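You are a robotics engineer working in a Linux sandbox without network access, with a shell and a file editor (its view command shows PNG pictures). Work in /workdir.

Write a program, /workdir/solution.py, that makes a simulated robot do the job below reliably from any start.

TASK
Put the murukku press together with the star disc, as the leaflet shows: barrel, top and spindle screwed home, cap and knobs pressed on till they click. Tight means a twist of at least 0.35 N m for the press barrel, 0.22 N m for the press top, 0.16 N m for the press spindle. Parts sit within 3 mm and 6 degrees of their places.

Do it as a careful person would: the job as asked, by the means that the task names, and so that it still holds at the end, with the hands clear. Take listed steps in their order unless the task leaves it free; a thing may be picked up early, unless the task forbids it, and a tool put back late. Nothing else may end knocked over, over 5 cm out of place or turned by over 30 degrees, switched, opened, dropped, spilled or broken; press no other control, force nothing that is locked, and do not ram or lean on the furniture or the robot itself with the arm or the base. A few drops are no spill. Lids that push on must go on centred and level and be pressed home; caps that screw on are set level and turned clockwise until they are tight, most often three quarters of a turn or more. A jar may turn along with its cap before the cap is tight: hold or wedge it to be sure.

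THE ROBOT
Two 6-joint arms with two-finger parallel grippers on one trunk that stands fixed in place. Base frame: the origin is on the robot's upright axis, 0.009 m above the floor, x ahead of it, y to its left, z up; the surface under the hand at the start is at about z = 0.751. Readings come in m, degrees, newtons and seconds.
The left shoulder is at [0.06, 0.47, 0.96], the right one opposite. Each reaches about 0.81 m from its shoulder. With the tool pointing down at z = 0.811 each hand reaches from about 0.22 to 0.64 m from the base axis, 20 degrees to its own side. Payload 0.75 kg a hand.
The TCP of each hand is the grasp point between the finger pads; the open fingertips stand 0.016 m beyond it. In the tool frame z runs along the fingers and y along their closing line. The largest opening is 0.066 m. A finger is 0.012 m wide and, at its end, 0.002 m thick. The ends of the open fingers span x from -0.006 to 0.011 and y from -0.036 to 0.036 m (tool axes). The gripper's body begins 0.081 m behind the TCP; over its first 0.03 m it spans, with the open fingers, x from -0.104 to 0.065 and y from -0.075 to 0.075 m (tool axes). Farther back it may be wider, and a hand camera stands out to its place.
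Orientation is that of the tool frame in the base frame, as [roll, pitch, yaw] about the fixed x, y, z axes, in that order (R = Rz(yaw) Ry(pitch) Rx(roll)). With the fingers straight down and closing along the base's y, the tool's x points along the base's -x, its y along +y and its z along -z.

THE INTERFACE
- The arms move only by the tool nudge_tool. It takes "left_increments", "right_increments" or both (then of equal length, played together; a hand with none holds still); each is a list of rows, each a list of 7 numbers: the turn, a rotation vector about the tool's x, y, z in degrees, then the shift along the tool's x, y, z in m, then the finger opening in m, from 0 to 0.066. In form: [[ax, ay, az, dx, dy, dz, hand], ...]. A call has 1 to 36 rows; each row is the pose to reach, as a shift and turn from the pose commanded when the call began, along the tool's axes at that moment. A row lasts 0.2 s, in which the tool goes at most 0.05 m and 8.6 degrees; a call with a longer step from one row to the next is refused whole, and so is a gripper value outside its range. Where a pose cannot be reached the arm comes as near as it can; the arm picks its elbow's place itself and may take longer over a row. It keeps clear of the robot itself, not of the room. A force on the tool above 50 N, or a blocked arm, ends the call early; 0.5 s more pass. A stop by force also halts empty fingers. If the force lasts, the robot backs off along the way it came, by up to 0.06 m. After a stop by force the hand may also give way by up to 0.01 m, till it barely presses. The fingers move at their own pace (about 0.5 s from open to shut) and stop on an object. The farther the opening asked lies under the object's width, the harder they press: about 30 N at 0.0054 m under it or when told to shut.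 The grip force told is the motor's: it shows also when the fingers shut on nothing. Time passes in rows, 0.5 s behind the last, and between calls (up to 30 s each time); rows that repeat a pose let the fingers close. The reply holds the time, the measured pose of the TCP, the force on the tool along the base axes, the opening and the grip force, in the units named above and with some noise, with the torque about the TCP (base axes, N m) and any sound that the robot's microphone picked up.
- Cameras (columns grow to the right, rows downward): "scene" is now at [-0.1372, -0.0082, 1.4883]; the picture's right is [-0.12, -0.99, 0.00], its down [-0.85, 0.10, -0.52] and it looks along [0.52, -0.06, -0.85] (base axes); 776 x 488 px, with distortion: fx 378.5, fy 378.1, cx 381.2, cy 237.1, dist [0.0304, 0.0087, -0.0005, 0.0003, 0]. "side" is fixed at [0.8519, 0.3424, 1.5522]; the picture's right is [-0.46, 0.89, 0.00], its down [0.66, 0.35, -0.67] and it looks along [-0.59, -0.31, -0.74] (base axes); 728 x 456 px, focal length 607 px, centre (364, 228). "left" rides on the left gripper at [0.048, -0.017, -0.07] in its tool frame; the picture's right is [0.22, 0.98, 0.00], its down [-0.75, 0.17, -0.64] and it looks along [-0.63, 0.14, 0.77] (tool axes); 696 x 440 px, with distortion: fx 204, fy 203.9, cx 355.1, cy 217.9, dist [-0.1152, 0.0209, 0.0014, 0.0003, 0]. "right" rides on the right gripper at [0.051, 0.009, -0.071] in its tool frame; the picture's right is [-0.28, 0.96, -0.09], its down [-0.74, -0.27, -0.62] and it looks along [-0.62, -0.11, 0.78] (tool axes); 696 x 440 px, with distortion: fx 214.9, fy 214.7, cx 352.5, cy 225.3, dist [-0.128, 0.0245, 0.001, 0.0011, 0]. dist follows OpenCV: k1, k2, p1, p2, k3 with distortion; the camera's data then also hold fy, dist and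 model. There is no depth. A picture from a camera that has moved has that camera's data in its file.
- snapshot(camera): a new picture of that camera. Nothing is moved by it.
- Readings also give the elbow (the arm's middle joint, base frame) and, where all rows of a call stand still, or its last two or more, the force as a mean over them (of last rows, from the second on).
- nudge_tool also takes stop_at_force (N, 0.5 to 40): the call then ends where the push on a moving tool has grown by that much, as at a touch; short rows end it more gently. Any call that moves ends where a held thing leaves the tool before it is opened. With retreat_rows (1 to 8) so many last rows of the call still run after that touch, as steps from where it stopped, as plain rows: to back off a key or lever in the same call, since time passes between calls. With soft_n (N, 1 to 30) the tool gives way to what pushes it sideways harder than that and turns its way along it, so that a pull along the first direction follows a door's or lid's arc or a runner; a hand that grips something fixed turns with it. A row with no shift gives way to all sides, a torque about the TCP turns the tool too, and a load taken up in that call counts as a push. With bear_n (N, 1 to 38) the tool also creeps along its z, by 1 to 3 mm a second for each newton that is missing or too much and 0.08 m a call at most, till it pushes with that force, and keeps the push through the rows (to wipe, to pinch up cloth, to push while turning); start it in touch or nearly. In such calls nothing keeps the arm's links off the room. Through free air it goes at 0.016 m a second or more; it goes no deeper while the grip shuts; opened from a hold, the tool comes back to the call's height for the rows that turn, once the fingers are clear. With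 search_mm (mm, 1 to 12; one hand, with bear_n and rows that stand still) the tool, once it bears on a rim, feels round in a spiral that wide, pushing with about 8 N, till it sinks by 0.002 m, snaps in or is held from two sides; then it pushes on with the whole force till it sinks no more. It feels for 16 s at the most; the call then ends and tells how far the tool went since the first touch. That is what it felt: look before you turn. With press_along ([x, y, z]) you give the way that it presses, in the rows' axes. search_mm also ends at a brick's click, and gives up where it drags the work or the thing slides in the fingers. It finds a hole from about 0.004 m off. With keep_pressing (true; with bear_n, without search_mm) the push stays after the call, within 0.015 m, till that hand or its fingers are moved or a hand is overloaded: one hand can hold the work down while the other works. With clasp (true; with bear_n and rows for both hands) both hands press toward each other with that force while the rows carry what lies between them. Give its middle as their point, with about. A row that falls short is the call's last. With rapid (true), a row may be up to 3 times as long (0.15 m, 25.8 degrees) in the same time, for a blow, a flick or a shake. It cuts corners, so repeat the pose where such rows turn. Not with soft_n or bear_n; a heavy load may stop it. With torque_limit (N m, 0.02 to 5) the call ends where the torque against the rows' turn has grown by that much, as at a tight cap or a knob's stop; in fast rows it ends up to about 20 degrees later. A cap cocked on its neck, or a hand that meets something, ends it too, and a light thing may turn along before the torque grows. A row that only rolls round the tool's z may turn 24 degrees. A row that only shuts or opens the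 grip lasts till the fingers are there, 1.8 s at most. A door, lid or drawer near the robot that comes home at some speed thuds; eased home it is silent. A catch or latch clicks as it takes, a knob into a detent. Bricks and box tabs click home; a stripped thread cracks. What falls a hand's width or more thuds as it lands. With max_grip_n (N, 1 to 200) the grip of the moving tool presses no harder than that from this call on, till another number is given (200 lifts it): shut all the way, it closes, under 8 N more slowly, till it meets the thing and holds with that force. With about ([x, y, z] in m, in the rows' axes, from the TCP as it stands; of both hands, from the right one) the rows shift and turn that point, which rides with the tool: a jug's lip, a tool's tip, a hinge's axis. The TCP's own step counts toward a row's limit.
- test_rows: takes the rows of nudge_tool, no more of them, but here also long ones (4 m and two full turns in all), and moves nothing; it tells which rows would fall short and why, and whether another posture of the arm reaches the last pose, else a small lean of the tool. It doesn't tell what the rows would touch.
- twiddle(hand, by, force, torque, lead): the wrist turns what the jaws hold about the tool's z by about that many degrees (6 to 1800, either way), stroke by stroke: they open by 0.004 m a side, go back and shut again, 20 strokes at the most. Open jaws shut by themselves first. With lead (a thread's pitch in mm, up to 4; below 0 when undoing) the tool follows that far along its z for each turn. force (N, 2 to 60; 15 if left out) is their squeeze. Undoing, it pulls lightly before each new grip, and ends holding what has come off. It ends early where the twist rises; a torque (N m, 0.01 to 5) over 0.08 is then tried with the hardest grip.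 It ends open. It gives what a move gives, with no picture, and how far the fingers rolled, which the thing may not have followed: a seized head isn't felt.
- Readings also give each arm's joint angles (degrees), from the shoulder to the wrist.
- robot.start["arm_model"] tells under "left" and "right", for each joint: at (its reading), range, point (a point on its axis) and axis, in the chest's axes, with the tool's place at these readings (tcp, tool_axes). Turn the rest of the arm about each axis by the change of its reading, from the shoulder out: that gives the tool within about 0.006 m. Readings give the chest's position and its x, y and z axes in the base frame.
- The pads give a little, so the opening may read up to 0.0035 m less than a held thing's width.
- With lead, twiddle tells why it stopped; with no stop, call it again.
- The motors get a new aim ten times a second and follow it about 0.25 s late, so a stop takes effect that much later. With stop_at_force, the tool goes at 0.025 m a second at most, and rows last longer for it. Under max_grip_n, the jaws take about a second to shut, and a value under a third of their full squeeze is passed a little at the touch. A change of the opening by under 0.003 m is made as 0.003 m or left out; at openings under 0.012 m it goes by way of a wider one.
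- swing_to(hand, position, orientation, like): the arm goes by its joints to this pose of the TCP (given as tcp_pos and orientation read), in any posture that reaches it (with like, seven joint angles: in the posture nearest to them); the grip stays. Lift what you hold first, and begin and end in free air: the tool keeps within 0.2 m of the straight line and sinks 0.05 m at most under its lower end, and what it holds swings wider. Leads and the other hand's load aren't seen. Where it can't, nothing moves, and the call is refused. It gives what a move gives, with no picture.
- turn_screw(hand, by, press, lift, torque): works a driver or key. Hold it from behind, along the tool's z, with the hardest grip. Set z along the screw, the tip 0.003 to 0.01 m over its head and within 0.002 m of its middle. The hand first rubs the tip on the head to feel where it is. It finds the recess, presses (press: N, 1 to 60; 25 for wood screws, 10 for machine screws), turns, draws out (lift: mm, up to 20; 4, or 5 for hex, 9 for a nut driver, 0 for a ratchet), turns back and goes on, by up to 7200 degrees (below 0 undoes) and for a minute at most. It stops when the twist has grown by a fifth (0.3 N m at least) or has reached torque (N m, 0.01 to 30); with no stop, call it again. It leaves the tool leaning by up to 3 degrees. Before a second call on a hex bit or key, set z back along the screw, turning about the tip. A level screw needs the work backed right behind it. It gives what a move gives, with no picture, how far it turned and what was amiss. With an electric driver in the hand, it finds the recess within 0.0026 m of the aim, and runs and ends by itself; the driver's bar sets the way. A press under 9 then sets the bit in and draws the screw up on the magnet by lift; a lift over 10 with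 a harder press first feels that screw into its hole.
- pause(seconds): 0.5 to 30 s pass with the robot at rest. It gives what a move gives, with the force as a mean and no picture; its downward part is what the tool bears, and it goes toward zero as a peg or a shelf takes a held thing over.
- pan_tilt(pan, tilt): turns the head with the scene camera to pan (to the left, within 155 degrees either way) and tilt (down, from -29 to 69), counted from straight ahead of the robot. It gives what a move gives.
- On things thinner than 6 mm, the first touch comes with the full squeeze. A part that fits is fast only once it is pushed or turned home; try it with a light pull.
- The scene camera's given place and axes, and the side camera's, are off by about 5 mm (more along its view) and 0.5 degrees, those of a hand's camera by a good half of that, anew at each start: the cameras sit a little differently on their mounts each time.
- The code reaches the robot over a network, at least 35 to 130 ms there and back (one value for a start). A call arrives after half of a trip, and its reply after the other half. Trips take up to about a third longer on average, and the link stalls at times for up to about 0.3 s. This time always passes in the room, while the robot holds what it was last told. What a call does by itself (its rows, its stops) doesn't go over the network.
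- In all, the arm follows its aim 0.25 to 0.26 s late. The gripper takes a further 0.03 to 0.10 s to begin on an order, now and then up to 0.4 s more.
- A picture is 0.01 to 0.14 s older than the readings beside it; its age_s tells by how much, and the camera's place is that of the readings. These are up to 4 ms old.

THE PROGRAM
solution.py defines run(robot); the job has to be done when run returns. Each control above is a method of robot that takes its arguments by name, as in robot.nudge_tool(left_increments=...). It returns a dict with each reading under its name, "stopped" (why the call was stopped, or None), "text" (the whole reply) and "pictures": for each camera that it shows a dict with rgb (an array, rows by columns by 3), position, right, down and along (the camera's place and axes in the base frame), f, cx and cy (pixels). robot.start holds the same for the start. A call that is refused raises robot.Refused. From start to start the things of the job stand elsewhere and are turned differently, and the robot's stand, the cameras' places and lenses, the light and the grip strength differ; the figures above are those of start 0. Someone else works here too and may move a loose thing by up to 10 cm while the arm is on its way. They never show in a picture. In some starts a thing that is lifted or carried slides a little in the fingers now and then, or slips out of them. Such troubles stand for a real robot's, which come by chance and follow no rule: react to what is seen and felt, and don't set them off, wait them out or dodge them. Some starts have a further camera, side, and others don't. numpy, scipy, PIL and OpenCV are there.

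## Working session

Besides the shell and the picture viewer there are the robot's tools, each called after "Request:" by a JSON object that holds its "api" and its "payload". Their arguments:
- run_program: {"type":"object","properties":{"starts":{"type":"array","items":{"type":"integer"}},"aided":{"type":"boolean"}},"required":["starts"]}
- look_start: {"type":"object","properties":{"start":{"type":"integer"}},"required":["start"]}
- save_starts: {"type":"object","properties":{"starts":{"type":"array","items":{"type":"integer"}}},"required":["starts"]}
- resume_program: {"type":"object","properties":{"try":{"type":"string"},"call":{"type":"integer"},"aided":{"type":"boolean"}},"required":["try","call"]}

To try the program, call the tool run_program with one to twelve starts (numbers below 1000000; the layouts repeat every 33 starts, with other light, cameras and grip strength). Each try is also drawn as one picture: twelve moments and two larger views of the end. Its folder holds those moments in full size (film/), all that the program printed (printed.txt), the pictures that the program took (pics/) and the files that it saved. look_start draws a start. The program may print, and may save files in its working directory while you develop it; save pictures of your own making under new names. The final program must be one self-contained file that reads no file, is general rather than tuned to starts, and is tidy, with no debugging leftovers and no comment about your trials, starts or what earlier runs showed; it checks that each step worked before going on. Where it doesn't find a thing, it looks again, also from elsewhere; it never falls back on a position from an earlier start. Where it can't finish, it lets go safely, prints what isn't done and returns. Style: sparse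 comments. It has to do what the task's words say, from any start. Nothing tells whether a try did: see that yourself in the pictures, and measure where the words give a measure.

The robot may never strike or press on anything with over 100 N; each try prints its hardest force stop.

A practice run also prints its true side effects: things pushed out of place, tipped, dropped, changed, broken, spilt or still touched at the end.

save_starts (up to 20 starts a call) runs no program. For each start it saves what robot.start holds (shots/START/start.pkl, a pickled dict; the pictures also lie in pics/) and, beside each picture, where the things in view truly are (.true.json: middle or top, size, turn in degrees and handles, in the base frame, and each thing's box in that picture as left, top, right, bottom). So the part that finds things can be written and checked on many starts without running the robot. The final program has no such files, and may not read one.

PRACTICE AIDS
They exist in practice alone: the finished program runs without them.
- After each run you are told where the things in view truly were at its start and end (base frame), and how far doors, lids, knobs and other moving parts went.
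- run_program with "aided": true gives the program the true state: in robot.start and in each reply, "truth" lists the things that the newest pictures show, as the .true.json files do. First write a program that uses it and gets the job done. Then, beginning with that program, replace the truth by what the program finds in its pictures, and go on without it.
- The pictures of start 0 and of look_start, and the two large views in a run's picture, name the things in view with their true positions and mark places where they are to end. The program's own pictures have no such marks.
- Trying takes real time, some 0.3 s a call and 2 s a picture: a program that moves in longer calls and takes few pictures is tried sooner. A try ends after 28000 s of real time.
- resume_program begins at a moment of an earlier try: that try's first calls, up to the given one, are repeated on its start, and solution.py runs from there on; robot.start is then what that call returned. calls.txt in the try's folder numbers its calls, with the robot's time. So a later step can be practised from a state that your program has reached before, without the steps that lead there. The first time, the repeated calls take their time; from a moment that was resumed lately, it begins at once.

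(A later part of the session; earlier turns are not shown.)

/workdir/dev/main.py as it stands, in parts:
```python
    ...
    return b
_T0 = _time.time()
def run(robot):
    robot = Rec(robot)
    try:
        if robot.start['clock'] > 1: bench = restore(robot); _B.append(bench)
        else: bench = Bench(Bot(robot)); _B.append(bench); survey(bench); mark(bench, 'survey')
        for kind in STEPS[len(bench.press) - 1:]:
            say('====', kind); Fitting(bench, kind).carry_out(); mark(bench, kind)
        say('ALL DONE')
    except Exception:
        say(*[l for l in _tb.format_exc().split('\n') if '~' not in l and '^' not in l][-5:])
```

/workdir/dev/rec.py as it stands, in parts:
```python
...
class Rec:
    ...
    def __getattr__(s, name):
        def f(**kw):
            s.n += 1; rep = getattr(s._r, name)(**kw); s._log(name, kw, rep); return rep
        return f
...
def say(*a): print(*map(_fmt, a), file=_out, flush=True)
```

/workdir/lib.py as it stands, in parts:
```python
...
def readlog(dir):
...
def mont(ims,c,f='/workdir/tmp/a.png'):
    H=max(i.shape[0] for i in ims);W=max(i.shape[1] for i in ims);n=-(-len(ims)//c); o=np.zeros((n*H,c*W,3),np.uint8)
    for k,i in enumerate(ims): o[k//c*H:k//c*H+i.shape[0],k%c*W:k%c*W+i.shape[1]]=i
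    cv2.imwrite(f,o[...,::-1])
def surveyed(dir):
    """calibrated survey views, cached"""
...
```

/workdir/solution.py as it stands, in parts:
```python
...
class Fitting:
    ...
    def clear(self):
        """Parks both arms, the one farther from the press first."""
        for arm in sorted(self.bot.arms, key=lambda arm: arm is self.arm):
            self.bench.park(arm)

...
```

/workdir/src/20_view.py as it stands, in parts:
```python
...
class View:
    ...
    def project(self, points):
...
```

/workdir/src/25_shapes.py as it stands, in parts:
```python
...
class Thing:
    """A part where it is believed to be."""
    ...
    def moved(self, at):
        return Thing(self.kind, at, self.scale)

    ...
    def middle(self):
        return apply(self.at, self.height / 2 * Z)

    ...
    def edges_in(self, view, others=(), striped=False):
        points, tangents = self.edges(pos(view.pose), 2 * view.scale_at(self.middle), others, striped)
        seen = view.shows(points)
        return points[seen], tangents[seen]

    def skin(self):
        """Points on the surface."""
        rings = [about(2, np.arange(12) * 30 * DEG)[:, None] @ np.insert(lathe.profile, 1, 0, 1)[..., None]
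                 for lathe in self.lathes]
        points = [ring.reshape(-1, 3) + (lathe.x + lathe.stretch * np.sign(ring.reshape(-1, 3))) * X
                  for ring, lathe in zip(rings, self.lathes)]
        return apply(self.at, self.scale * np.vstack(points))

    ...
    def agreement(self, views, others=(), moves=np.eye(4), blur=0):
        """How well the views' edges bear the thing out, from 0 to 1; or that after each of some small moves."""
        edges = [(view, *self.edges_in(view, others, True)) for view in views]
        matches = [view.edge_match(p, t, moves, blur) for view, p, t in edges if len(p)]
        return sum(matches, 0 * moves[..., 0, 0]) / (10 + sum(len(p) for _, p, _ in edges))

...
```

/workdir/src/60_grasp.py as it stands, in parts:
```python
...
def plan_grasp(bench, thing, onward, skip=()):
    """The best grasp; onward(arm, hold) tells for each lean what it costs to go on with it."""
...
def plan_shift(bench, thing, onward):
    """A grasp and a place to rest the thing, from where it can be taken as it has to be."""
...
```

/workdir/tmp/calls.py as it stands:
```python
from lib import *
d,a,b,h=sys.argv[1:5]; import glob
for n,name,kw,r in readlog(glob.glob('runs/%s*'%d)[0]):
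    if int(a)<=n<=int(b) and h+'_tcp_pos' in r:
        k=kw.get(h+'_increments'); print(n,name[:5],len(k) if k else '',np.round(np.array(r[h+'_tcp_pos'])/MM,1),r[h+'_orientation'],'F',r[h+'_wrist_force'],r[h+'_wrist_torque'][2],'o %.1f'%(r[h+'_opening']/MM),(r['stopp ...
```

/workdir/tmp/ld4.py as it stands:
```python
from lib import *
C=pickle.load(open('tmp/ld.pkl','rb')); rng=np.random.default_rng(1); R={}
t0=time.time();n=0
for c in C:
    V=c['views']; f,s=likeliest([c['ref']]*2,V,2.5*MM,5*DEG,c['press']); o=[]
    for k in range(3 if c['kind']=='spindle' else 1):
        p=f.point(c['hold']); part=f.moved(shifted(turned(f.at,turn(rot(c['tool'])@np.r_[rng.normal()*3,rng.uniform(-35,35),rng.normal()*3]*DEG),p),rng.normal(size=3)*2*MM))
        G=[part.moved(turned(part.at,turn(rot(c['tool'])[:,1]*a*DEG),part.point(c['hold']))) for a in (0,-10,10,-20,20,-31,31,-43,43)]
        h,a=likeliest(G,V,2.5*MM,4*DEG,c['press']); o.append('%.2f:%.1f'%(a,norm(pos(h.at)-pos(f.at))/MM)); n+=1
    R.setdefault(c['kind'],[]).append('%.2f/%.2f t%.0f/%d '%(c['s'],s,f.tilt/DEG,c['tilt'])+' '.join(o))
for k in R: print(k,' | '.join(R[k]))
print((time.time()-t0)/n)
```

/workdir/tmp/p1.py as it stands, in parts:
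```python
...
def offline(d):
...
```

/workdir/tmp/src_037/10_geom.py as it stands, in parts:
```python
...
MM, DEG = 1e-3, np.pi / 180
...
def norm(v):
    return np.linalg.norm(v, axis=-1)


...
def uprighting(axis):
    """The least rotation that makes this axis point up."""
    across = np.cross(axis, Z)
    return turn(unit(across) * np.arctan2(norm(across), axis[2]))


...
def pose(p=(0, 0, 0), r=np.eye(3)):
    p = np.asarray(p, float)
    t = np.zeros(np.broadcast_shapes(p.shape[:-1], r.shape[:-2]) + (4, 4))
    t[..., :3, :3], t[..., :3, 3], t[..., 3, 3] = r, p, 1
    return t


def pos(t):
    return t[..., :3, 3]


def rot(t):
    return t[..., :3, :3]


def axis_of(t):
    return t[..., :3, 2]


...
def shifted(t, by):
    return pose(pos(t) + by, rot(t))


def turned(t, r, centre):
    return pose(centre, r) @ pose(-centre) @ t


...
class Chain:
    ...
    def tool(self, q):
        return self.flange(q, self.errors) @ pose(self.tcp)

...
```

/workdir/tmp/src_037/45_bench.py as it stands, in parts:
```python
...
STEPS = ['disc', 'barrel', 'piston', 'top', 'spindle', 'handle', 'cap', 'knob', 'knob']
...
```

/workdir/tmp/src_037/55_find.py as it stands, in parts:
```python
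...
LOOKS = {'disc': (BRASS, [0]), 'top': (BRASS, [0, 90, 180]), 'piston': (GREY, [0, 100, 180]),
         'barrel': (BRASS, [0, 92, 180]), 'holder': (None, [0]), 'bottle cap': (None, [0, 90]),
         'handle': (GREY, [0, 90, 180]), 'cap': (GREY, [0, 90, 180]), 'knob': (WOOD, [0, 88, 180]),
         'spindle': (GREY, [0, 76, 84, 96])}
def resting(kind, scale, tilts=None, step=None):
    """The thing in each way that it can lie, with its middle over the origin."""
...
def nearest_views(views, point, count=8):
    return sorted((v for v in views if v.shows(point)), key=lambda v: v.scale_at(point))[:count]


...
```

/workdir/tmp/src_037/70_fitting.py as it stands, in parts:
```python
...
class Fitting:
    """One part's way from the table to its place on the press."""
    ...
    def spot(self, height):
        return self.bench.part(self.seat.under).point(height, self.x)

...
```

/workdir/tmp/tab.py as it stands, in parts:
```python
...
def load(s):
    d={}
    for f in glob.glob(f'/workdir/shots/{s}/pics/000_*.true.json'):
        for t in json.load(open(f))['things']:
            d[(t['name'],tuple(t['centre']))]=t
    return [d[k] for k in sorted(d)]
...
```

```bash
cd /workdir && for d in runs/026* runs/025*; do echo $d $(stat -c %y $d/pics/$(ls $d/pics | head -1) | cut -c12-19) $(stat -c %y $d/log.pkl | cut -c12-19); done; grep MARK runs/037_start6/out.txt runs/034_start1/out.txt | cut -d: -f2; cat > tmp/tm.py <<'EOF'
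from lib import *
import collections
for d in sys.argv[1:]:
    L=readlog('runs/'+d); c=collections.Counter(l[1] for l in L); rows=sum(len(v) for l in L for k,v in l[2].items() if k.endswith('increments'))
    print(d,dict(c),rows)
EOF
./py tmp/tm.py 037_start6 034_start1; ps aux --sort=-%cpu | head -5 | cut -c1-150
```

```text
runs/026_start1 00:00:00 16:52:13
runs/026_start11 00:00:00 16:52:06
runs/026_start12 00:00:00 16:52:03
runs/026_start15 00:00:00 16:51:39
runs/026_start17 00:00:00 16:51:28
runs/026_start3 00:00:00 16:52:02
runs/026_start4 00:00:00 16:52:29
runs/026_start5 00:00:00 16:52:29
runs/026_start6 00:00:00 16:51:40
runs/026_start7 00:00:00 16:51:37
runs/025_start17 00:00:00 16:47:30
runs/025_start8 00:00:00 16:47:28
MARK survey 92 clock 123 real 137
MARK disc 128 clock 171 real 191
MARK barrel 275 clock 415 real 438
MARK piston 321 clock 471 real 512
MARK top 434 clock 681 real 912
MARK spindle 771 clock 1205 real 1850
MARK handle 810 clock 1266 real 1942
MARK cap 1086 clock 1638 real 2483
MARK knob 1156 clock 1742 real 2619
MARK knob 1299 clock 1933 real 2857
MARK survey 92 clock 123 real 123
MARK disc 124 clock 168 real 187
MARK barrel 214 clock 334 real 375
MARK piston 272 clock 405 real 455
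MARK top 409 clock 640 real 761
MARK spindle 514 clock 827 real 1023
MARK handle 579 clock 941 real 1149
MARK cap 724 clock 1111 real 1335
MARK knob 778 clock 1177 real 1419
MARK knob 833 clock 1250 real 1506
037_start6 {'start': 1, 'swing_to': 280, 'pan_tilt': 1, 'pause': 132, 'snapshot': 224, 'nudge_tool': 660} 2945
034_start1 {'start': 1, 'swing_to': 180, 'pan_tilt': 1, 'pause': 98, 'snapshot': 164, 'nudge_tool': 386} 2075
USER       PID %CPU %MEM    VSZ   RSS TTY      STAT START   TIME COMMAND
agent     8443  1.4  0.0   5984  3284 ?        S    22:21   0:00 bash /dev/fd/3
root         1  0.3  0.3  66040 13936 ?        S<Ll 13:43   1:39 /process_api --firecracker-init --addr 0.0.0.0:2024 --max-ws-buffer-size 32768 --bloc
root      8106  0.2  0.0      0     0 ?        I    22:09   0:01 [kdamond.0]
```

```bash
cd /workdir && ls -la --time-style=full-iso runs/026_start1 runs/025_start8 runs/027_start2 | cut -c24-; wc -l runs/026_start1/calls.txt runs/025_start8/calls.txt; ls runs/026_start1/pics | wc -l; for d in runs/026* runs/025* runs/037*; do echo $d $(stat -c '%w %y' $d/log.pkl | cut -c12-19,47-55) $(stat -c '%w' $d | cut -c12-19); done
```

```text
nt    4096 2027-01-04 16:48:49.013023019 +0000 .
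nt    4096 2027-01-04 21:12:07.830490115 +0000 ..
nt   18581 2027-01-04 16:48:49.016924030 +0000 cal.pkl
nt    1517 1970-01-01 00:00:00.000000000 +0000 calls.txt
nt    4096 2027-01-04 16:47:40.277019733 +0000 film
nt 1512082 1970-01-01 00:00:00.000000000 +0000 film.png
nt  137634 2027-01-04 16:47:28.628215201 +0000 log.pkl
nt     333 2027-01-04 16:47:34.461019455 +0000 out.txt
nt    4096 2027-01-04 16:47:27.262813287 +0000 pics
nt       0 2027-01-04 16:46:13.819915289 +0000 printed.txt
nt   46291 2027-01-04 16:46:13.536274176 +0000 solution.py



nt    4096 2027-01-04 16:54:51.697040358 +0000 .
nt    4096 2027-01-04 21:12:07.830490115 +0000 ..
nt   18245 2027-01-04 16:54:51.701019100 +0000 cal.pkl
nt    1625 1970-01-01 00:00:00.000000000 +0000 calls.txt
nt    4096 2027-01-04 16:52:27.153033448 +0000 film
nt 1620571 1970-01-01 00:00:00.000000000 +0000 film.png
nt  146421 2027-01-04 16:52:13.455582927 +0000 log.pkl
nt     188 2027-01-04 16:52:21.369033171 +0000 out.txt
nt    4096 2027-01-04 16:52:12.093064306 +0000 pics
nt       0 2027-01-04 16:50:45.026148837 +0000 printed.txt
nt   48283 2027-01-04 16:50:44.750916997 +0000 solution.py



nt    4096 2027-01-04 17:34:16.525153412 +0000 .
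nt    4096 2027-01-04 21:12:07.830490115 +0000 ..
nt   77604 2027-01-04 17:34:03.831972683 +0000 R.pkl
nt    8284 1970-01-01 00:00:00.000000000 +0000 calls.txt
nt    4096 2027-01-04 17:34:16.426178480 +0000 film
nt 1420980 1970-01-01 00:00:00.000000000 +0000 film.png
nt  840533 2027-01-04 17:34:03.825785584 +0000 log.pkl
nt     757 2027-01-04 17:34:03.831972683 +0000 out.txt
nt    4096 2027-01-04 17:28:40.247439296 +0000 pics
nt       0 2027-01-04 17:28:40.201137333 +0000 printed.txt
nt   63388 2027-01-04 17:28:39.933010497 +0000 solution.py
  91 runs/026_start1/calls.txt
  85 runs/025_start8/calls.txt
 176 total
66
runs/026_start1 16:50:45 16:52:13 16:50:44
runs/026_start11 16:50:40 16:52:06 16:50:40
runs/026_start12 16:50:38 16:52:03 16:50:38
runs/026_start15 16:50:13 16:51:39 16:50:12
runs/026_start17 16:50:07 16:51:28 16:50:07
runs/026_start3 16:50:41 16:52:02 16:50:41
runs/026_start4 16:51:11 16:52:29 16:51:10
runs/026_start5 16:51:07 16:52:29 16:51:07
runs/026_start6 16:50:11 16:51:40 16:50:11
runs/026_start7 16:50:16 16:51:37 16:50:15
runs/025_start17 16:46:17 16:47:30 16:46:16
runs/025_start8 16:46:14 16:47:28 16:46:13
runs/037_start16 21:12:08 22:00:18 21:12:07
runs/037_start6 21:12:01 21:59:38 21:12:00
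```

```bash
cd /workdir && for d in 034_start1 036_start17; do ./show $d 'zzz' | awk '/==== cap/,/MARK cap/' | cut -c1-110 | grep 'push\|INSPECT\|TROUB' | awk '/push/{printf "%s:%s%s ", $2, $NF, ($2==2?"":""); next} {print "\n" $0}'; done; cat > tmp/c1.py <<'EOF'
from lib import *
for d in ['037_start6','034_start1','036_start17']:
    L=readlog('runs/'+d)
    for l in L:
        r=l[3]
        if r.get('heard'): print(d,l[0],r['heard'],r['stopped'] and r['stopped'][:60],r['left_wrist_force'],r['right_wrist_force'])
        elif r.get('stopped') and 'N' in r['stopped'] and d=='037_start6' and l[0]>800: print(d,l[0],r['stopped'][:200])
EOF
./py tmp/c1.py
```

```text
2:4.6 4.5:4.73 7:7.31 9.5:10.9 12:8.87 14.5:15 17:17.6 19.5:snap 
 INSPECT 720 0.186 -1.29 0.208 0.593 T [ 0 0 190] y4 t0 S [385 68] y-150
2:4.5 4.5:5.44 7:7.66 9.5:10.6 12:8.05 14.5:15.3 17:snap 
 INSPECT 1095 0.2 -0.666 0.409 0.47 T [ 0 0 174] y-61 t0 S [ 465 -128] y-116
037_start6 928 stopped in row 3 (left hand): the force on the tool passed its limit at 50 N (the readings are from after the stop); the commanded pose is now the measured one
037_start6 973 stopped in row 3 (left hand): the force on the tool passed its limit at 50 N (the readings are from after the stop); the commanded pose is now the measured one
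037_start6 1071 snap stopped in row 3 (left hand): the force on the tool passed i [-4.6, 5.5, -3.1] [0.1, 0.5, -0.8]
037_start6 1105 stopped in row 1 (right hand): the force on the tool passed its limit at 50 N (the readings are from after the stop); the commanded pose is now the measured one
037_start6 1144 snap None [-4.2, 5.5, 3.0] [8.2, -0.1, 3.1]
037_start6 1285 snap None [1.2, -0.2, -4.3] [-3.9, -6.7, 2.2]
034_start1 713 snap None [-5.1, 4.5, 2.3] [1.6, 3.0, 14.5]
034_start1 767 snap None [0.9, -0.9, 4.8] [2.9, 11.3, 8.4]
034_start1 821 snap None [-3.4, 6.2, 0.3] [-1.8, -7.4, 9.0]
036_start17 1088 snap None [-9.0, 8.5, 1.5] [12.6, 10.7, 15.4]
036_start17 1149 pop None [-4.6, 7.1, 2.2] [9.9, 6.3, 15.5]
036_start17 1215 snap stopped in row 3 (right hand): the force on the tool passed  [-0.7, -0.2, -0.2] [-3.0, -2.7, -1.0]
036_start17 1270 snap None [-5.4, 9.2, 1.7] [-5.0, -5.1, 14.9]
```

```bash
cd /workdir && cat > tmp/c1.py <<'EOF'
from lib import *
L=readlog('runs/037_start6')
for l in L:
    r=l[3]
    if 1056<=l[0]<=1072 or 968<=l[0]<=973 or 874<=l[0]<=880:
        if 'left_wrist_force' in r: print(l[0],l[1][:5],r['left_wrist_force'],r.get('left_mean force'),r['left_wrist_torque'],r['left_orientation'],(r['stopped'] or '')[:10])
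print([l for l in L if l[0]==1070][0][3]['left_joint angles'])
EOF
./py tmp/c1.py; grep -i 'force' runs/037_start6/calls.txt | head -3; tail -3 runs/037_start6/calls.txt
```

```text
874 nudge [2.6, -1.4, 27.1] [2.39, -1.37, 27.88] [-0.11, 0.07, -0.01] [177.6, 9.9, 128.0] 
875 nudge [10.5, -9.9, 37.4] [8.95, -9.01, 35.63] [0.16, 0.35, -0.03] [177.5, 9.9, 128.0] 
876 nudge [1.3, 0.2, 33.7] [2.95, -0.82, 35.59] [-0.18, -0.05, -0.01] [177.5, 9.8, 127.7] 
877 nudge [4.2, -0.9, 37.0] [4.82, -2.14, 38.01] [-0.1, -0.07, -0.06] [177.6, 9.8, 127.8] 
878 nudge [12.0, -11.5, 45.7] [12.08, -11.63, 44.88] [0.12, 0.31, -0.04] [177.6, 9.8, 127.8] 
879 nudge [-3.7, 5.9, 7.7] [-2.72, 4.68, 9.04] [0.19, 0.25, 0.0] [177.5, 10.4, 127.9] 
880 nudge [-4.1, 5.2, 7.6] [-3.79, 5.66, 7.79] [0.19, 0.27, 0.02] [177.5, 10.4, 127.9] 
968 nudge [-1.0, 2.4, 22.8] [-0.42, 2.4, 22.88] [-0.04, -0.05, -0.03] [177.4, 9.4, 127.7] 
969 nudge [-1.2, 3.5, 25.4] [-0.28, 2.86, 25.08] [-0.16, -0.07, -0.03] [177.4, 9.3, 127.8] 
970 nudge [-3.2, 6.2, 26.1] [-0.42, 2.46, 27.63] [-0.17, -0.11, -0.04] [177.4, 9.3, 127.7] 
971 nudge [10.2, -7.7, 38.4] [7.44, -5.81, 35.13] [0.16, 0.36, -0.01] [177.4, 9.4, 127.9] 
972 nudge [9.4, -8.4, 39.7] [8.9, -8.13, 39.26] [0.08, 0.3, 0.0] [177.4, 9.3, 127.8] 
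973 nudge [-2.6, 4.1, 0.6] [10.67, -10.26, 45.42] [-0.07, 0.03, -0.02] [177.2, 9.4, 127.6] stopped in
1056 nudge [10.9, -14.9, 4.5] None [0.24, 0.13, 0.05] [177.4, 9.4, 128.0] 
1057 nudge [6.4, -7.4, 9.5] [6.17, -8.22, 10.26] [0.11, 0.03, 0.04] [177.5, 9.8, 128.1] 
1058 nudge [-1.4, 0.3, 4.6] [0.46, -1.31, 5.64] [-0.16, -0.13, 0.03] [177.8, 9.7, 128.1] 
1059 nudge [0.6, -2.9, 7.4] [1.41, -2.14, 8.11] [-0.03, 0.05, 0.02] [177.8, 9.7, 128.1] 
1060 nudge [-0.2, 0.5, 8.3] [-0.25, -0.22, 8.02] [-0.09, -0.08, -0.01] [177.8, 9.6, 128.1] 
1061 nudge [6.3, -9.0, 19.9] [5.84, -7.38, 18.66] [0.2, 0.3, 0.01] [177.7, 9.5, 128.1] 
1062 nudge [3.7, -3.8, 18.3] [3.07, -3.89, 18.26] [-0.11, 0.08, -0.06] [177.7, 9.5, 128.0] 
1063 nudge [0.7, -2.6, 18.9] [2.41, -2.87, 19.4] [-0.16, 0.02, 0.02] [177.7, 9.5, 128.0] 
1064 nudge [9.4, -10.3, 27.0] [8.81, -10.14, 26.69] [0.12, 0.26, -0.04] [177.7, 9.5, 128.0] 
1065 nudge [9.9, -10.7, 31.9] [8.89, -9.52, 29.94] [0.15, 0.31, -0.03] [177.7, 9.5, 128.1] 
1066 nudge [11.4, -12.1, 34.9] [10.2, -11.22, 34.34] [0.13, 0.23, 0.02] [177.6, 9.5, 127.7] 
1067 nudge [13.2, -14.7, 39.8] [12.54, -13.89, 39.09] [0.2, 0.35, -0.06] [177.8, 9.5, 127.8] 
1068 nudge [9.3, -8.8, 38.9] [8.02, -7.8, 38.54] [0.01, 0.15, -0.04] [177.8, 9.4, 127.8] 
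1069 nudge [9.6, -9.5, 40.6] [9.29, -9.64, 40.44] [-0.09, 0.02, 0.01] [177.8, 9.4, 127.8] 
1070 nudge [7.7, -7.6, 43.3] [6.96, -6.29, 42.4] [0.0, 0.08, 0.0] [177.8, 9.4, 127.8] 
1071 nudge [-4.6, 5.5, -3.1] [9.4, -9.17, 44.36] [-0.06, 0.01, -0.01] [177.7, 9.2, 127.8] stopped in
1072 nudge [-9.4, 12.2, -0.7] [-9.25, 11.96, -1.61] [0.19, 0.19, 0.0] [177.7, 9.5, 127.9] 
[50.4, 32.8, 0.0, 54.5, -1.9, 83.2, -1.5]
1295 1928.7 s swing_to
1296 1932.5 s swing_to
1297 1933.6 s pause
```

```bash
cd /workdir && ./show 037_start6 'likeliest\|watch\|down' | awk '/==== barrel/,/MARK barrel/' | cut -c1-170 | head -24; ./py tmp/calls.py 037_start6 188 204 left | cut -c1-170
```

```text
==== barrel
 grasp 0.231 left (48 50 9) 40 False
 at [ 0.2 -0.5 1. ]
 grip -0.199
 press 0.519 0.519 1 [-0. -0.] [0.5 0.3]
 load 146 [-0.1 -1.1 23.4] 0.194 T [ 0 -1 99] y-50 t1 S [423 34] y-95
 press 0.473 0.473 1 [ 0. -0.1] [0.9 0.4]
 load 149 [4.1 0.3 8.2] 1.53 T [ 4 0 84] y-51 t2 S [423 34] y-95
 settled True [-0.1 -0. 2.6]
 press 0.47 0.47 1 [-0. 0.1] [0.7 0.3]
 load 162 [ 1.7 1. -0.1] 0.812 T [ 1 1 76] y-53 t1 S [423 34] y-95
 press 0.495 0.495 1 [-0. 0.] [0.8 0.3]
 load 165 [ 0.2 -0.2 8.4] 0.41 T [ 0 0 84] y-54 t0 S [423 34] y-95
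 settled True [-0.1 -0.2 3.1]
 press 0.493 0.493 1 [ 0.2 -0.2] [0.6 0.3]
 load 175 [ 0.2 -0.1 -3.7] 0.156 T [ 0 0 72] y-52 t0 S [424 34] y-95
 press 0.496 0.496 1 [ 0.2 -0.1] [0.6 0.2]
 INSPECT 181 0.268 5.97 0.229 0.397 T [ 0 0 72] y-52 t0 S [424 34] y-95
 strokes left 330 0
 stroke 194 5.97 43 43 [-0.8 0.7 -0.9] 0.0965 48.2 False T [ 0 0 70] y-15 t0 S [424 35] y-98
 press 0.591 0.591 1 [0.1 1.3] [0.4]
TROUBLE 203 the fingers did not close on it T [ 0 0 70] y-23 t0 S [424 35] y-99
 route -4.1
 press 0.502 0.502 1 [0.8 0.3] [0.1 0.2]
188 nudge 9 [425.6  38.  860.5] [-178.1, 1.1, -69.4] F [2.4, -2.6, 3.1] -0.02 o 64.4  
189 nudge 2 [425.6  38.  860.5] [-178.1, 1.1, -69.4] F [2.3, -2.9, 3.1] 0.02 o 64.4  
190 nudge 2 [424.5  37.4 859.2] [-178.1, 1.2, -69.5] F [-2.1, 3.2, 1.6] -0.01 o 64.4  
191 nudge 2 [425.6  36.5 859.4] [-178.1, 1.2, -69.4] F [3.5, -3.8, 2.3] -0.02 o 64.4  
192 nudge 2 [425.   36.6 860.1] [-178.0, 1.4, -69.4] F [-0.8, 0.3, 2.6] -0.03 o 48.2  
193 nudge 36 [421.9  34.  858.4] [-178.9, -2.1, 28.2] F [13.4, -17.1, 1.8] 0.08 o 48.2  
194 nudge 10 [422.8  37.1 858.1] [-177.5, 0.1, -32.1] F [1.3, -2.8, -4.3] 0.09 o 48.2  
195 nudge 2 [423.6  36.9 859. ] [-177.8, -0.1, -32.1] F [8.2, -10.5, -1.6] -0.01 o 64.3  
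197 nudge 36 [428.7  37.8 864.5] [-179.9, 2.3, -129.8] F [13.1, -15.2, -1.0] 0.02 o 64.3  
198 nudge 8 [425.6  38.5 865.9] [-177.9, 1.1, -69.8] F [10.2, -12.6, -1.0] 0.01 o 64.3  
199 nudge 3 [424.3  38.4 859.9] [-178.2, 1.2, -69.5] F [0.0, -0.3, 2.5] 0.0 o 64.3  
200 nudge 2 [424.   38.6 858.9] [-178.2, 1.2, -69.5] F [-4.3, 4.6, 1.6] 0.03 o 64.3  
201 nudge 2 [425.2  39.5 856.7] [-177.8, 1.2, -69.6] F [4.2, -3.8, 2.3] 0.02 o 64.3  
202 nudge 2 [425.1  39.6 856.6] [-177.8, 1.2, -69.5] F [-6.7, 8.5, -0.9] -0.02 o 64.3  
203 nudge 2 [424.5  39.4 856.8] [-177.9, 1.5, -69.5] F [-8.2, 10.0, 0.2] -0.05 o 54.2  
204 nudge  [424.5  39.4 856.8] [-177.9, 1.5, -69.5] F [-7.3, 9.9, -1.2] -0.06 o 54.2  
```

```bash
cd /workdir && (time ./py tmp/p1.py 3) 2>&1 | cut -c1-600; grep -h 'TROUBLE' runs/035_start*/out.txt runs/036_start0/out.txt | cut -c1-140; cat > tmp/c2.py <<'EOF'
from lib import *
for d in ['035_start0','035_start17','036_start0']:
    L=readlog('runs/'+d); T=[t for l in L for t in l[3].get('truth') or [] if t['name']=='cross handle']; print(d,T[0]['centre'],T[-1]['centre'],T[-1]['tilt'])
from tmp.p1 import offline
b=offline(3); V=surveyed('runs/026_start3')[0][1:]; s=[t for t in b.loose if t.kind=='spindle'][0]; ims=[]
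for v in nearest_views(V,s.middle,3):
    u=v.project(s.middle); M=np.array([[2,0,200-2*u[0]],[0,2,200-2*u[1]]]); ims.append(cv2.warpAffine(v.rgb,M,(400,400)))
mont(ims,3); print(s.middle,axis_of(s.at),[(t.kind,((t.middle-s.middle)/MM).round()) for t in b.solids if norm(t.middle-s.middle)<.11])
EOF
./py tmp/c2.py
```

```text
3 40s dis 2 l20 h0 o14 | bar 2 l100 h0 o14 s337/0 | pis 1 l30 h0 o14 | top 0 l30 h0 o14 s337/0 | spindle NONE[inf>shift inf] | han 4 r30 h0 o5 | cap 1 r20 h0 o14 | kno 1 r40 h0 o14 | kno 1 r50 h0 o14[inf>shift 2]

real	0m41.460s
user	0m40.306s
sys	0m0.286s
TROUBLE 194 the fingers did not close on it T [ 0  0 71] y-71 t0 S [446  58] y-71
TROUBLE 360 it is not to be seen T [ 0  0 71] y-71 t0 S [446  58] y-71
TROUBLE 514 it is not to be seen T [ 0  0 71] y-71 t0 S [446  58] y-71
TROUBLE 669 it is not to be seen T [ 0  0 71] y-71 t0 S [446  58] y-71
TROUBLE 823 it is not to be seen T [ 0  0 71] y-71 t0 S [446  58] y-71
TROUBLE 977 it is not to be seen T [ 0  0 71] y-71 t0 S [446  58] y-71
TROUBLE 291 the fingers did not close on it T [ 17 118  -6] y12 t102 S [516 -60] y-69
TROUBLE 316 the fingers did not close on it T [ 17 118  -6] y12 t102 S [516 -60] y-69
TROUBLE 342 the fingers did not close on it T [ 17 118  -6] y12 t102 S [516 -60] y-69
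TROUBLE 366 the fingers did not close on it T [ 17 118  -6] y12 t102 S [516 -60] y-69
TROUBLE 392 the fingers did not close on it T [ 17 118  -6] y12 t102 S [516 -60] y-69
TROUBLE 415 the fingers did not close on it T [ 17 118  -6] y12 t102 S [516 -60] y-69
TROUBLE 676 the fingers did not close on it T [  0   0 142] y67 t0 S [409 -34] y-138
TROUBLE 876 it is not tight T [  0   0 142] y65 t0 S [408 -34] y-138
TROUBLE 1045 it is not to be seen T [  0   0 142] y65 t0 S [405 -36] y-139
TROUBLE 1199 it is not to be seen T [  0   0 142] y44 t0 S [386  -7] y-160
TROUBLE 1353 it is not to be seen T [  0   0 142] y50 t0 S [379 -12] y-154
TROUBLE 1507 it is not to be seen T [  0   0 142] y109 t0 S [342 -70] y-95
TROUBLE 1661 it is not to be seen T [  0   0 142] y109 t0 S [342 -70] y-95
035_start0 [0.467, -0.204, 0.772] [0.467, -0.204, 0.772] 0
035_start17 [0.516, -0.383, 0.789] [0.516, -0.383, 0.789] 0
036_start0 [0.467, -0.204, 0.772] [0.472, -0.24, 0.772] 0
[ 0.48 -0.21  0.78] [-0.5   0.86  0.06] [('holder', array([-21., -13.,   4.])), ('handle', array([-17., -44.,   2.])), ('spindle', array([0., 0., 0.]))]
```

View /workdir/tmp/a.png

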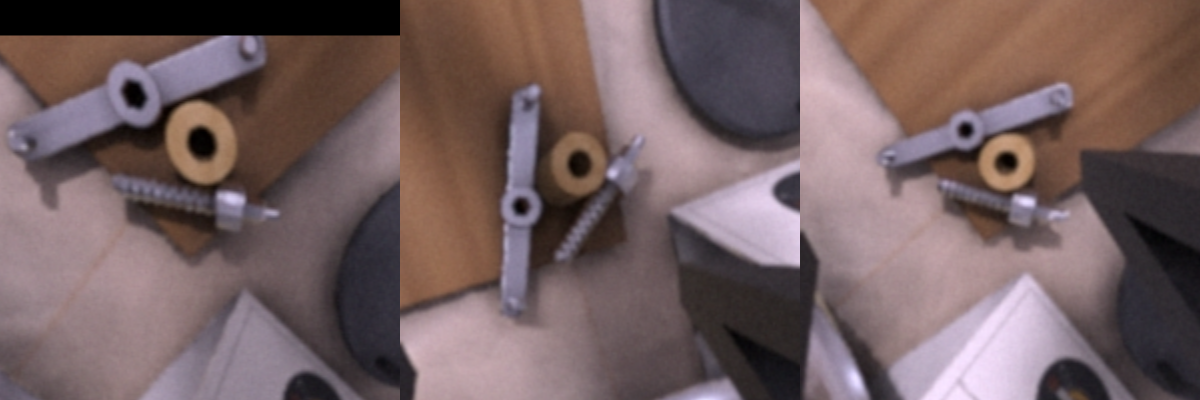

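```bash
cd /workdir && cat > tmp/p3.py <<'EOF'
from tmp.p1 import *
for d in sys.argv[1:]:
    rng=np.random.default_rng(int(d)); b=offline(d); o=[]
    for kind in STEPS[:-1]:
        f=Fitting(b,kind); th=[t for t in b.loose if t.kind==kind][0]; b.loose.remove(th)
        for tilt in LOOKS[kind][1][1:] if kind not in('spindle',) else []:
            if kind=='handle' and tilt==180: continue
            t0=time.process_time(); R=list(resting(kind,b.scale,[tilt])); t=R[rng.integers(len(R))]
            if kind=='handle': t=max(R,key=lambda r:rot(r.at)[:,0]@rot(th.at)[:,0])
            t=t.moved(shifted(t.at,[*th.middle[:2],th.skin()[:,2].min()])); b.loose.append(t)
            g=plan_grasp(b,t,f.onward); x='%s%d %.0f'%(kind[:3],tilt,g.cost)
            if g.cost>18:
                c,first,rest=plan_shift(b,t,f.onward); x+='>%.0f'%c+(' h%d t%d'%(first.hold.height,rest.tilt/DEG) if rest else '')
            b.loose.remove(t); o.append(x+' %.0fs'%(time.process_time()-t0))
        b.press.append(Thing(kind,pose(f.spot(f.seat.home)),b.scale))
    print(d,' | '.join(o),flush=True)
EOF
(./py tmp/p3.py 1 4 & ./py tmp/p3.py 17 7; wait) 2>&1 | cut -c1-500
```

```text
17 bar92 1 1s | bar180 inf>1 h48 t92 8s | pis100 2 0s | pis180 inf>5 h4 t100 7s | top90 1 0s | top180 inf>4 h8 t90 5s | han90 inf>5 h18 t0 6s | cap90 2 1s | cap180 inf>5 h3 t90 7s | kno88 5 0s | kno180 inf>7 h20 t88 3s
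1 bar92 2 1s | bar180 inf>1 h48 t92 6s | pis100 2 1s | pis180 inf>5 h4 t100 9s | top90 1 1s | top180 inf>3 h8 t90 5s | han90 inf>4 h18 t0 8s | cap90 2 1s | cap180 inf>5 h3 t90 12s | kno88 1 0s | kno180 inf>2 h20 t88 5s
7 bar92 1 1s | bar180 inf>1 h48 t92 10s | pis100 2 1s | pis180 inf>5 h4 t100 13s | top90 1 1s | top180 inf>3 h8 t90 5s | han90 inf>4 h18 t0 7s | cap90 1 1s | cap180 inf>4 h7 t90 8s | kno88 1 0s | kno180 inf>2 h20 t88 4s
4 bar92 2 1s | bar180 inf>2 h48 t92 5s | pis100 2 1s | pis180 inf>6 h4 t100 7s | top90 2 1s | top180 inf>5 h8 t90 4s | han90 inf>6 h18 t0 12s | cap90 2 1s | cap180 inf>9 h3 t90 4s | kno88 0 0s | kno180 inf>9 h20 t88 3s
```

```bash
cd /workdir && cat > tmp/e9.py <<'EOF'
from tmp.ed import *
sub('/workdir/dev/main.py',"_T0 = _time.time()\n","""_T0 = _time.time()
cv2.setNumThreads(1)
import fcntl as _fc
_relief, _loose, _lock = relief_of, find_loose, []
def relief_of(*a):
    try:
        _lock.clear(); _lock.append(open('/workdir/src/' + ('10_geom.py', '15_hand.py', '20_view.py')[_os.getpid() % 3])); _fc.flock(_lock[0], _fc.LOCK_EX)
    except OSError as e: say('nolock', e)
    return _relief(*a)
def find_loose(*a):
    r = _loose(*a); _lock.clear(); a[1].grain = None; say('FOUND', r, a[0].bot.robot.n); return r
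""")
sub('/workdir/dev/rec.py',"s.n += 1; rep","assert s.n < 1400; s.n += 1; rep")
EOF
./py tmp/e9.py; ./mk.sh dev/main.py; python -m pyflakes solution.py 2>&1 | head; (./py tmp/ld4.py | cut -c1-200)
```

```text
python3.13: No module named pyflakes
disc 0.72/0.72 t0/0 0.72:0.0 | 0.71/0.71 t1/0 0.72:0.0 | 0.67/0.67 t1/1 0.67:0.0 | 0.69/0.69 t1/0 0.69:0.1 | 0.71/0.71 t0/0 0.71:0.0 | 0.70/0.70 t1/0 0.70:0.0
barrel 0.41/0.41 t0/0 0.41:0.2 | 0.38/0.38 t0/1 0.39:1.0 | 0.39/0.39 t1/1 0.39:0.0 | 0.44/0.44 t1/1 0.44:0.1 | 0.37/0.37 t1/1 0.37:0.1 | 0.38/0.38 t2/1 0.37:0.1
piston 0.52/0.52 t1/0 0.52:0.0 | 0.52/0.52 t1/1 0.52:0.0 | 0.48/0.49 t0/0 0.49:0.1 | 0.55/0.55 t0/1 0.55:0.0 | 0.50/0.50 t1/1 0.50:0.0 | 0.55/0.55 t0/1 0.54:0.3
top 0.49/0.49 t1/0 0.49:0.1 | 0.46/0.46 t1/1 0.47:0.0 | 0.44/0.44 t0/1 0.43:1.4 | 0.43/0.45 t1/1 0.45:0.2 | 0.40/0.40 t1/0 0.40:0.0 | 0.33/0.35 t3/0 0.35:2.6
spindle 0.34/0.34 t1/1 0.35:0.3 0.35:0.3 0.35:0.3 | 0.26/0.26 t0/0 0.27:0.3 0.27:0.4 0.27:0.2 | 0.27/0.32 t4/3 0.32:0.1 0.32:0.1 0.32:0.1 | 0.19/0.23 t1/0 0.22:0.0 0.22:0.3 0.22:0.3 | 0.27/0.28 t1/2 0
handle 0.49/0.49 t2/1 0.50:0.2 | 0.51/0.51 t0/1 0.51:0.3 | 0.51/0.51 t1/1 0.52:0.8
cap 0.63/0.63 t3/0 0.64:0.2 | 0.59/0.59 t3/0 0.60:0.5 | 0.60/0.60 t3/1 0.60:0.1
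knob 0.61/0.61 t2/2 0.61:0.0 | 0.63/0.64 t1/1 0.64:0.1 | 0.37/0.65 t35/35 0.65:0.0 | 0.62/0.63 t2/1 0.63:0.0 | 0.60/0.60 t1/1 0.60:1.5 | 0.69/0.70 t1/1 0.70:0.0
3.3605831331676908
```

```bash
cd /workdir && cat > tmp/ld5.py <<'EOF'
from lib import *
C=[c for c in pickle.load(open('tmp/ld.pkl','rb')) if c['kind']=='top']; ims=[]
for c in (C[2],C[5]):
    V=c['views']; F=[scan([c['ref']],V,2.5*MM,4.5*DEG,c['press'])[0] for k in range(8)]
    tm=c['press'][0].middle+c['rel']
    for f in sorted(F,key=lambda f:-f.agreement(V))[::3]: print(c['d'],'%.3f'%f.agreement(V),(f.middle-tm)/MM,axis_of(f.at)[:2]/DEG,['%.2f'%f.agreement([v]) for v in V])
    b=max(F,key=lambda f:f.agreement(V))
    for v in V:
        u=v.project(b.middle); M=np.array([[1.8,0,190-1.8*u[0]],[0,1.8,190-1.8*u[1]]]); im=cv2.warpAffine(v.rgb,M,(380,380))
        for p in (v.project(b.edges_in(v,[])[0])*1.8+M[:,2]).round().astype(int): cv2.circle(im,tuple(p.tolist()),0,(255,0,0))
        ims.append(im)
mont(ims,4)
EOF
./py tmp/ld5.py
```

```text
036_start0 0.441 [-1.32  0.72  0.28] [0.29 0.85] ['0.47', '0.40']
036_start0 0.439 [-1.29  0.73  0.26] [0.22 0.78] ['0.47', '0.39']
036_start0 0.435 [-1.28  0.71  0.22] [0.11 0.64] ['0.47', '0.39']
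037_start16 0.348 [0.76 0.12 1.43] [-2.7  -2.11] ['0.34', '0.35']
037_start16 0.343 [-0.59  0.44  1.48] [-1.3  -2.91] ['0.33', '0.34']
037_start16 0.338 [-0.16  0.25  1.32] [-1.55 -2.5 ] ['0.32', '0.34']
```

View /workdir/tmp/a.png

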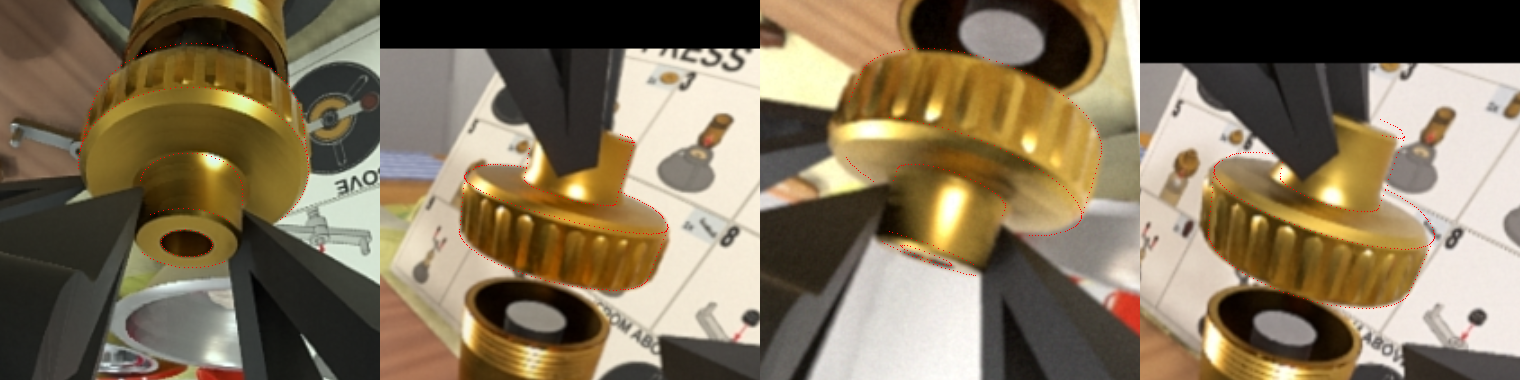

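```bash
cd /workdir && cat > tmp/ld7.py <<'EOF'
from lib import *
C=[c for c in pickle.load(open('tmp/ld.pkl','rb')) if c['kind'] in('barrel','top','spindle','cap')]
for c in C:
    g=[t for t in c['press'] if t.kind not in('disc','piston')][-3:]; o=[]
    tm=c['press'][0].middle+c['rel']; t=c['ref']
    if c['tilt']<2: t=t.moved(turned(t.at,uprighting(axis_of(t.at)),t.middle))
    for v,w in zip(c['raw'],c['views']):
        f=scan(g,[v],3*MM,0,[t]); sh=f[-1].middle-g[-1].middle; l=scan([t],[v],3*MM,0,f)[0]
        o.append('%s %.2f>%.2f %s load %.2f %s'%('O' if norm(pos(v.chain.tool(v.q))-pos(c['tool']))<.002 else 'W',group_agreement(g,[w],[t]),group_agreement(f,[v],[t]),(sh/MM).round(1),l.agreement([v]),((l.middle-tm)/MM).round(1)))
    print(c['d'][2:].replace('start',''),c['kind'][:3],' | '.join(sorted(o)))
EOF
./py tmp/ld7.py | tr -s ' '
```

```text
4_1 bar O 0.53>0.53 [-0.7 -0.4 0.7] load 0.45 [ 0.7 -0.3 1. ] | W 0.59>0.59 [ 0.3 -0.5 0.7] load 0.41 [ 0.7 -0.7 1.6]
4_1 top O 0.58>0.58 [-0.4 -0.2 1.1] load 0.52 [-0.9 -0.6 0.8] | W 0.55>0.55 [ 0.1 -0.1 0.4] load 0.40 [-0.2 -1.3 0.7]
4_1 spi O 0.22>0.22 [-0.2 -1.1 0.9] load 0.31 [-0.1 -1.5 1.4] | W 0.46>0.47 [-0. 0.3 -0. ] load 0.33 [-0.9 -0.4 1.2]
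4_1 cap O 0.35>0.35 [-0.2 -0.2 0.7] load 0.65 [ 1.1 1.8 -0.2] | W 0.37>0.39 [-0.8 0.8 0.9] load 0.54 [-0.2 0.6 0.8]
4_17 bar O 0.33>0.33 [-0.3 0.4 0.5] load 0.40 [0.2 0.5 1.3] | W 0.48>0.49 [ 0. 0. -0.4] load 0.40 [0. 0.9 0.1]
4_17 top O 0.50>0.51 [0. 0.1 1. ] load 0.46 [ 0.7 -0.2 0.3] | W 0.60>0.60 [-0.3 -0.2 0.2] load 0.44 [ 0.4 0.4 -0.4]
4_17 spi O 0.10>0.17 [0.2 1. 0.7] load 0.20 [-0.7 0.5 0.6] | W 0.43>0.44 [-0.2 0.5 0.7] load 0.33 [-0.8 3.3 1.5]
6_0 bar O 0.53>0.52 [-0.8 -0.4 0.5] load 0.41 [ 0.1 -0.8 0.4] | W 0.54>0.54 [-0. 0.1 0.5] load 0.38 [ 0.2 -0.2 1.1]
6_0 top O 0.53>0.53 [-0.4 0.1 0.9] load 0.45 [-1.7 0.9 1. ] | W 0.54>0.55 [0.1 0.7 0.7] load 0.43 [0.7 2.1 0.5]
6_0 spi O 0.43>0.44 [-0.4 -0.3 1.8] load 0.29 [-1. 0.1 1.4] | W 0.46>0.48 [-0.1 -0. 0.3] load 0.24 [-0.8 0.2 0.2]
6_17 bar O 0.59>0.62 [-0.1 -1.1 0.4] load 0.50 [-0. 0.1 0.1] | W 0.55>0.55 [-0.2 -0.2 0.3] load 0.39 [ 0.3 1.6 -0.1]
6_17 top O 0.54>0.54 [ 0.1 -0.1 1.1] load 0.45 [0.4 0.5 0.3] | W 0.53>0.53 [-0.1 -0.1 0.3] load 0.43 [ 1.1 3.1 -1.1]
6_17 spi O 0.22>0.22 [-0.1 0.4 0.2] load 0.16 [-0.7 -0.3 0.3] | W 0.45>0.46 [-0.2 -0.1 0.6] load 0.30 [-0.6 2. 1.8]
6_17 cap O 0.39>0.42 [-0.6 -0.1 1.6] load 0.58 [ 1.4 1.1 -1.1] | W 0.37>0.39 [-0.5 1.4 1.8] load 0.55 [ 1.6 -5.1 -0.9]
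7_6 bar O 0.43>0.45 [-0.1 0.1 0.7] load 0.44 [-0.1 0. 0.9] | W 0.56>0.56 [-0. 0.1 -0.3] load 0.41 [-0.3 1.3 1. ]
7_6 top O 0.49>0.50 [-0.1 0.2 1.8] load 0.47 [-1.1 0.7 1.1] | W 0.49>0.49 [-0.1 0.1 -0. ] load 0.39 [-0.8 0.5 0.5]
7_6 spi O 0.33>0.33 [-0.7 -0.6 0.7] load 0.30 [-0.6 0.4 1.1] | W 0.48>0.48 [-0. 0.1 0.2] load 0.26 [ 1.7 -1.6 0.1]
7_6 cap O 0.41>0.41 [-0.3 0.2 0.9] load 0.70 [ 0.8 -1. -0.3] | W 0.31>0.31 [-1.1 0.1 0.6] load 0.57 [ 3.2 4.3 -0.6]
7_16 bar O 0.39>0.39 [-0. -0. 0.2] load 0.38 [ 0.7 -0.3 0.8] | W 0.52>0.52 [-0.1 -0. 0.2] load 0.36 [0.3 0.1 0.5]
7_16 top O 0.43>0.42 [ 0.6 -0.6 0.8] load 0.48 [0.6 0.4 1.2] | W 0.54>0.54 [ 0.1 -0. 0.2] load 0.44 [0.5 1.4 0.4]
7_16 spi O 0.00>0.00 [0. 0. 0.] load 0.20 [0.4 1.1 2.1] | W 0.44>0.45 [-0.7 1.2 1. ] load 0.15 [ 4.3 -1.2 1.5]
```

```bash
cd /workdir && cat > tmp/ld8.py <<'EOF'
from lib import *
c=[c for c in pickle.load(open('tmp/ld.pkl','rb')) if c['kind']=='top'][5]
t=c['ref']; tm=c['press'][0].middle+c['rel']; t=t.moved(turned(t.at,uprighting(axis_of(t.at)),t.middle))
for V in c['raw'],c['views']:
    f=scan([t],V,2*MM,0,c['press'])[0]; print(f.agreement(V),(f.middle-tm)/MM)
print([(pos(a.pose)-pos(b.pose))/MM for a,b in zip(c['raw'],c['views'])])
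EOF
./py tmp/ld8.py; grep -h '^   press' runs/037_start16/out.txt | awk '{print $(NF-1),$NF}' | tr -d '[]' | tr '\n' ',' | cut -c1-600
```

```text
0.38750597153128646 [0.02 0.36 0.95]
0.29934799918221094 [-0.62 -0.73  1.25]
[array([ 0.15, -0.25, -0.83]), array([ 0.02, -0.03,  0.17])]
0.2 0.3,0.5 0.4,0.3 0.3,0.1 0.3,0.5 0.3,0.1 0.2,0.5 0.2,-0.9 0.4,-1.3 0.6, 0.5,-1.2 0.6, 0.6,-3.3 0.4,-2.6 0.6,-0.5 0.7,-0.9 0.7,-1.2 0.4,-0.6 0.4,0.1 0.6,-0.3 0.1,3.7 0.5,0.5 0.5,1.1 0.5,0.6 0.5,0.6 0.9,0.2 0.5,0.9 0.2,0.5 0.4,0.4 0.1,1. 0.1,-1.3 0.6, 0.1,-2.9 0.6,-0.2 0.7,0.2 0.7,-1.3 0.8,-0.4 0.6,-1.2 0.4,-0.8 0.8,-0.7 0.4,0.5 0.7,0.6 0.1,0. ,1.2 0.9,1.3 0.8,1. 0.1,1.2 0.8,
```

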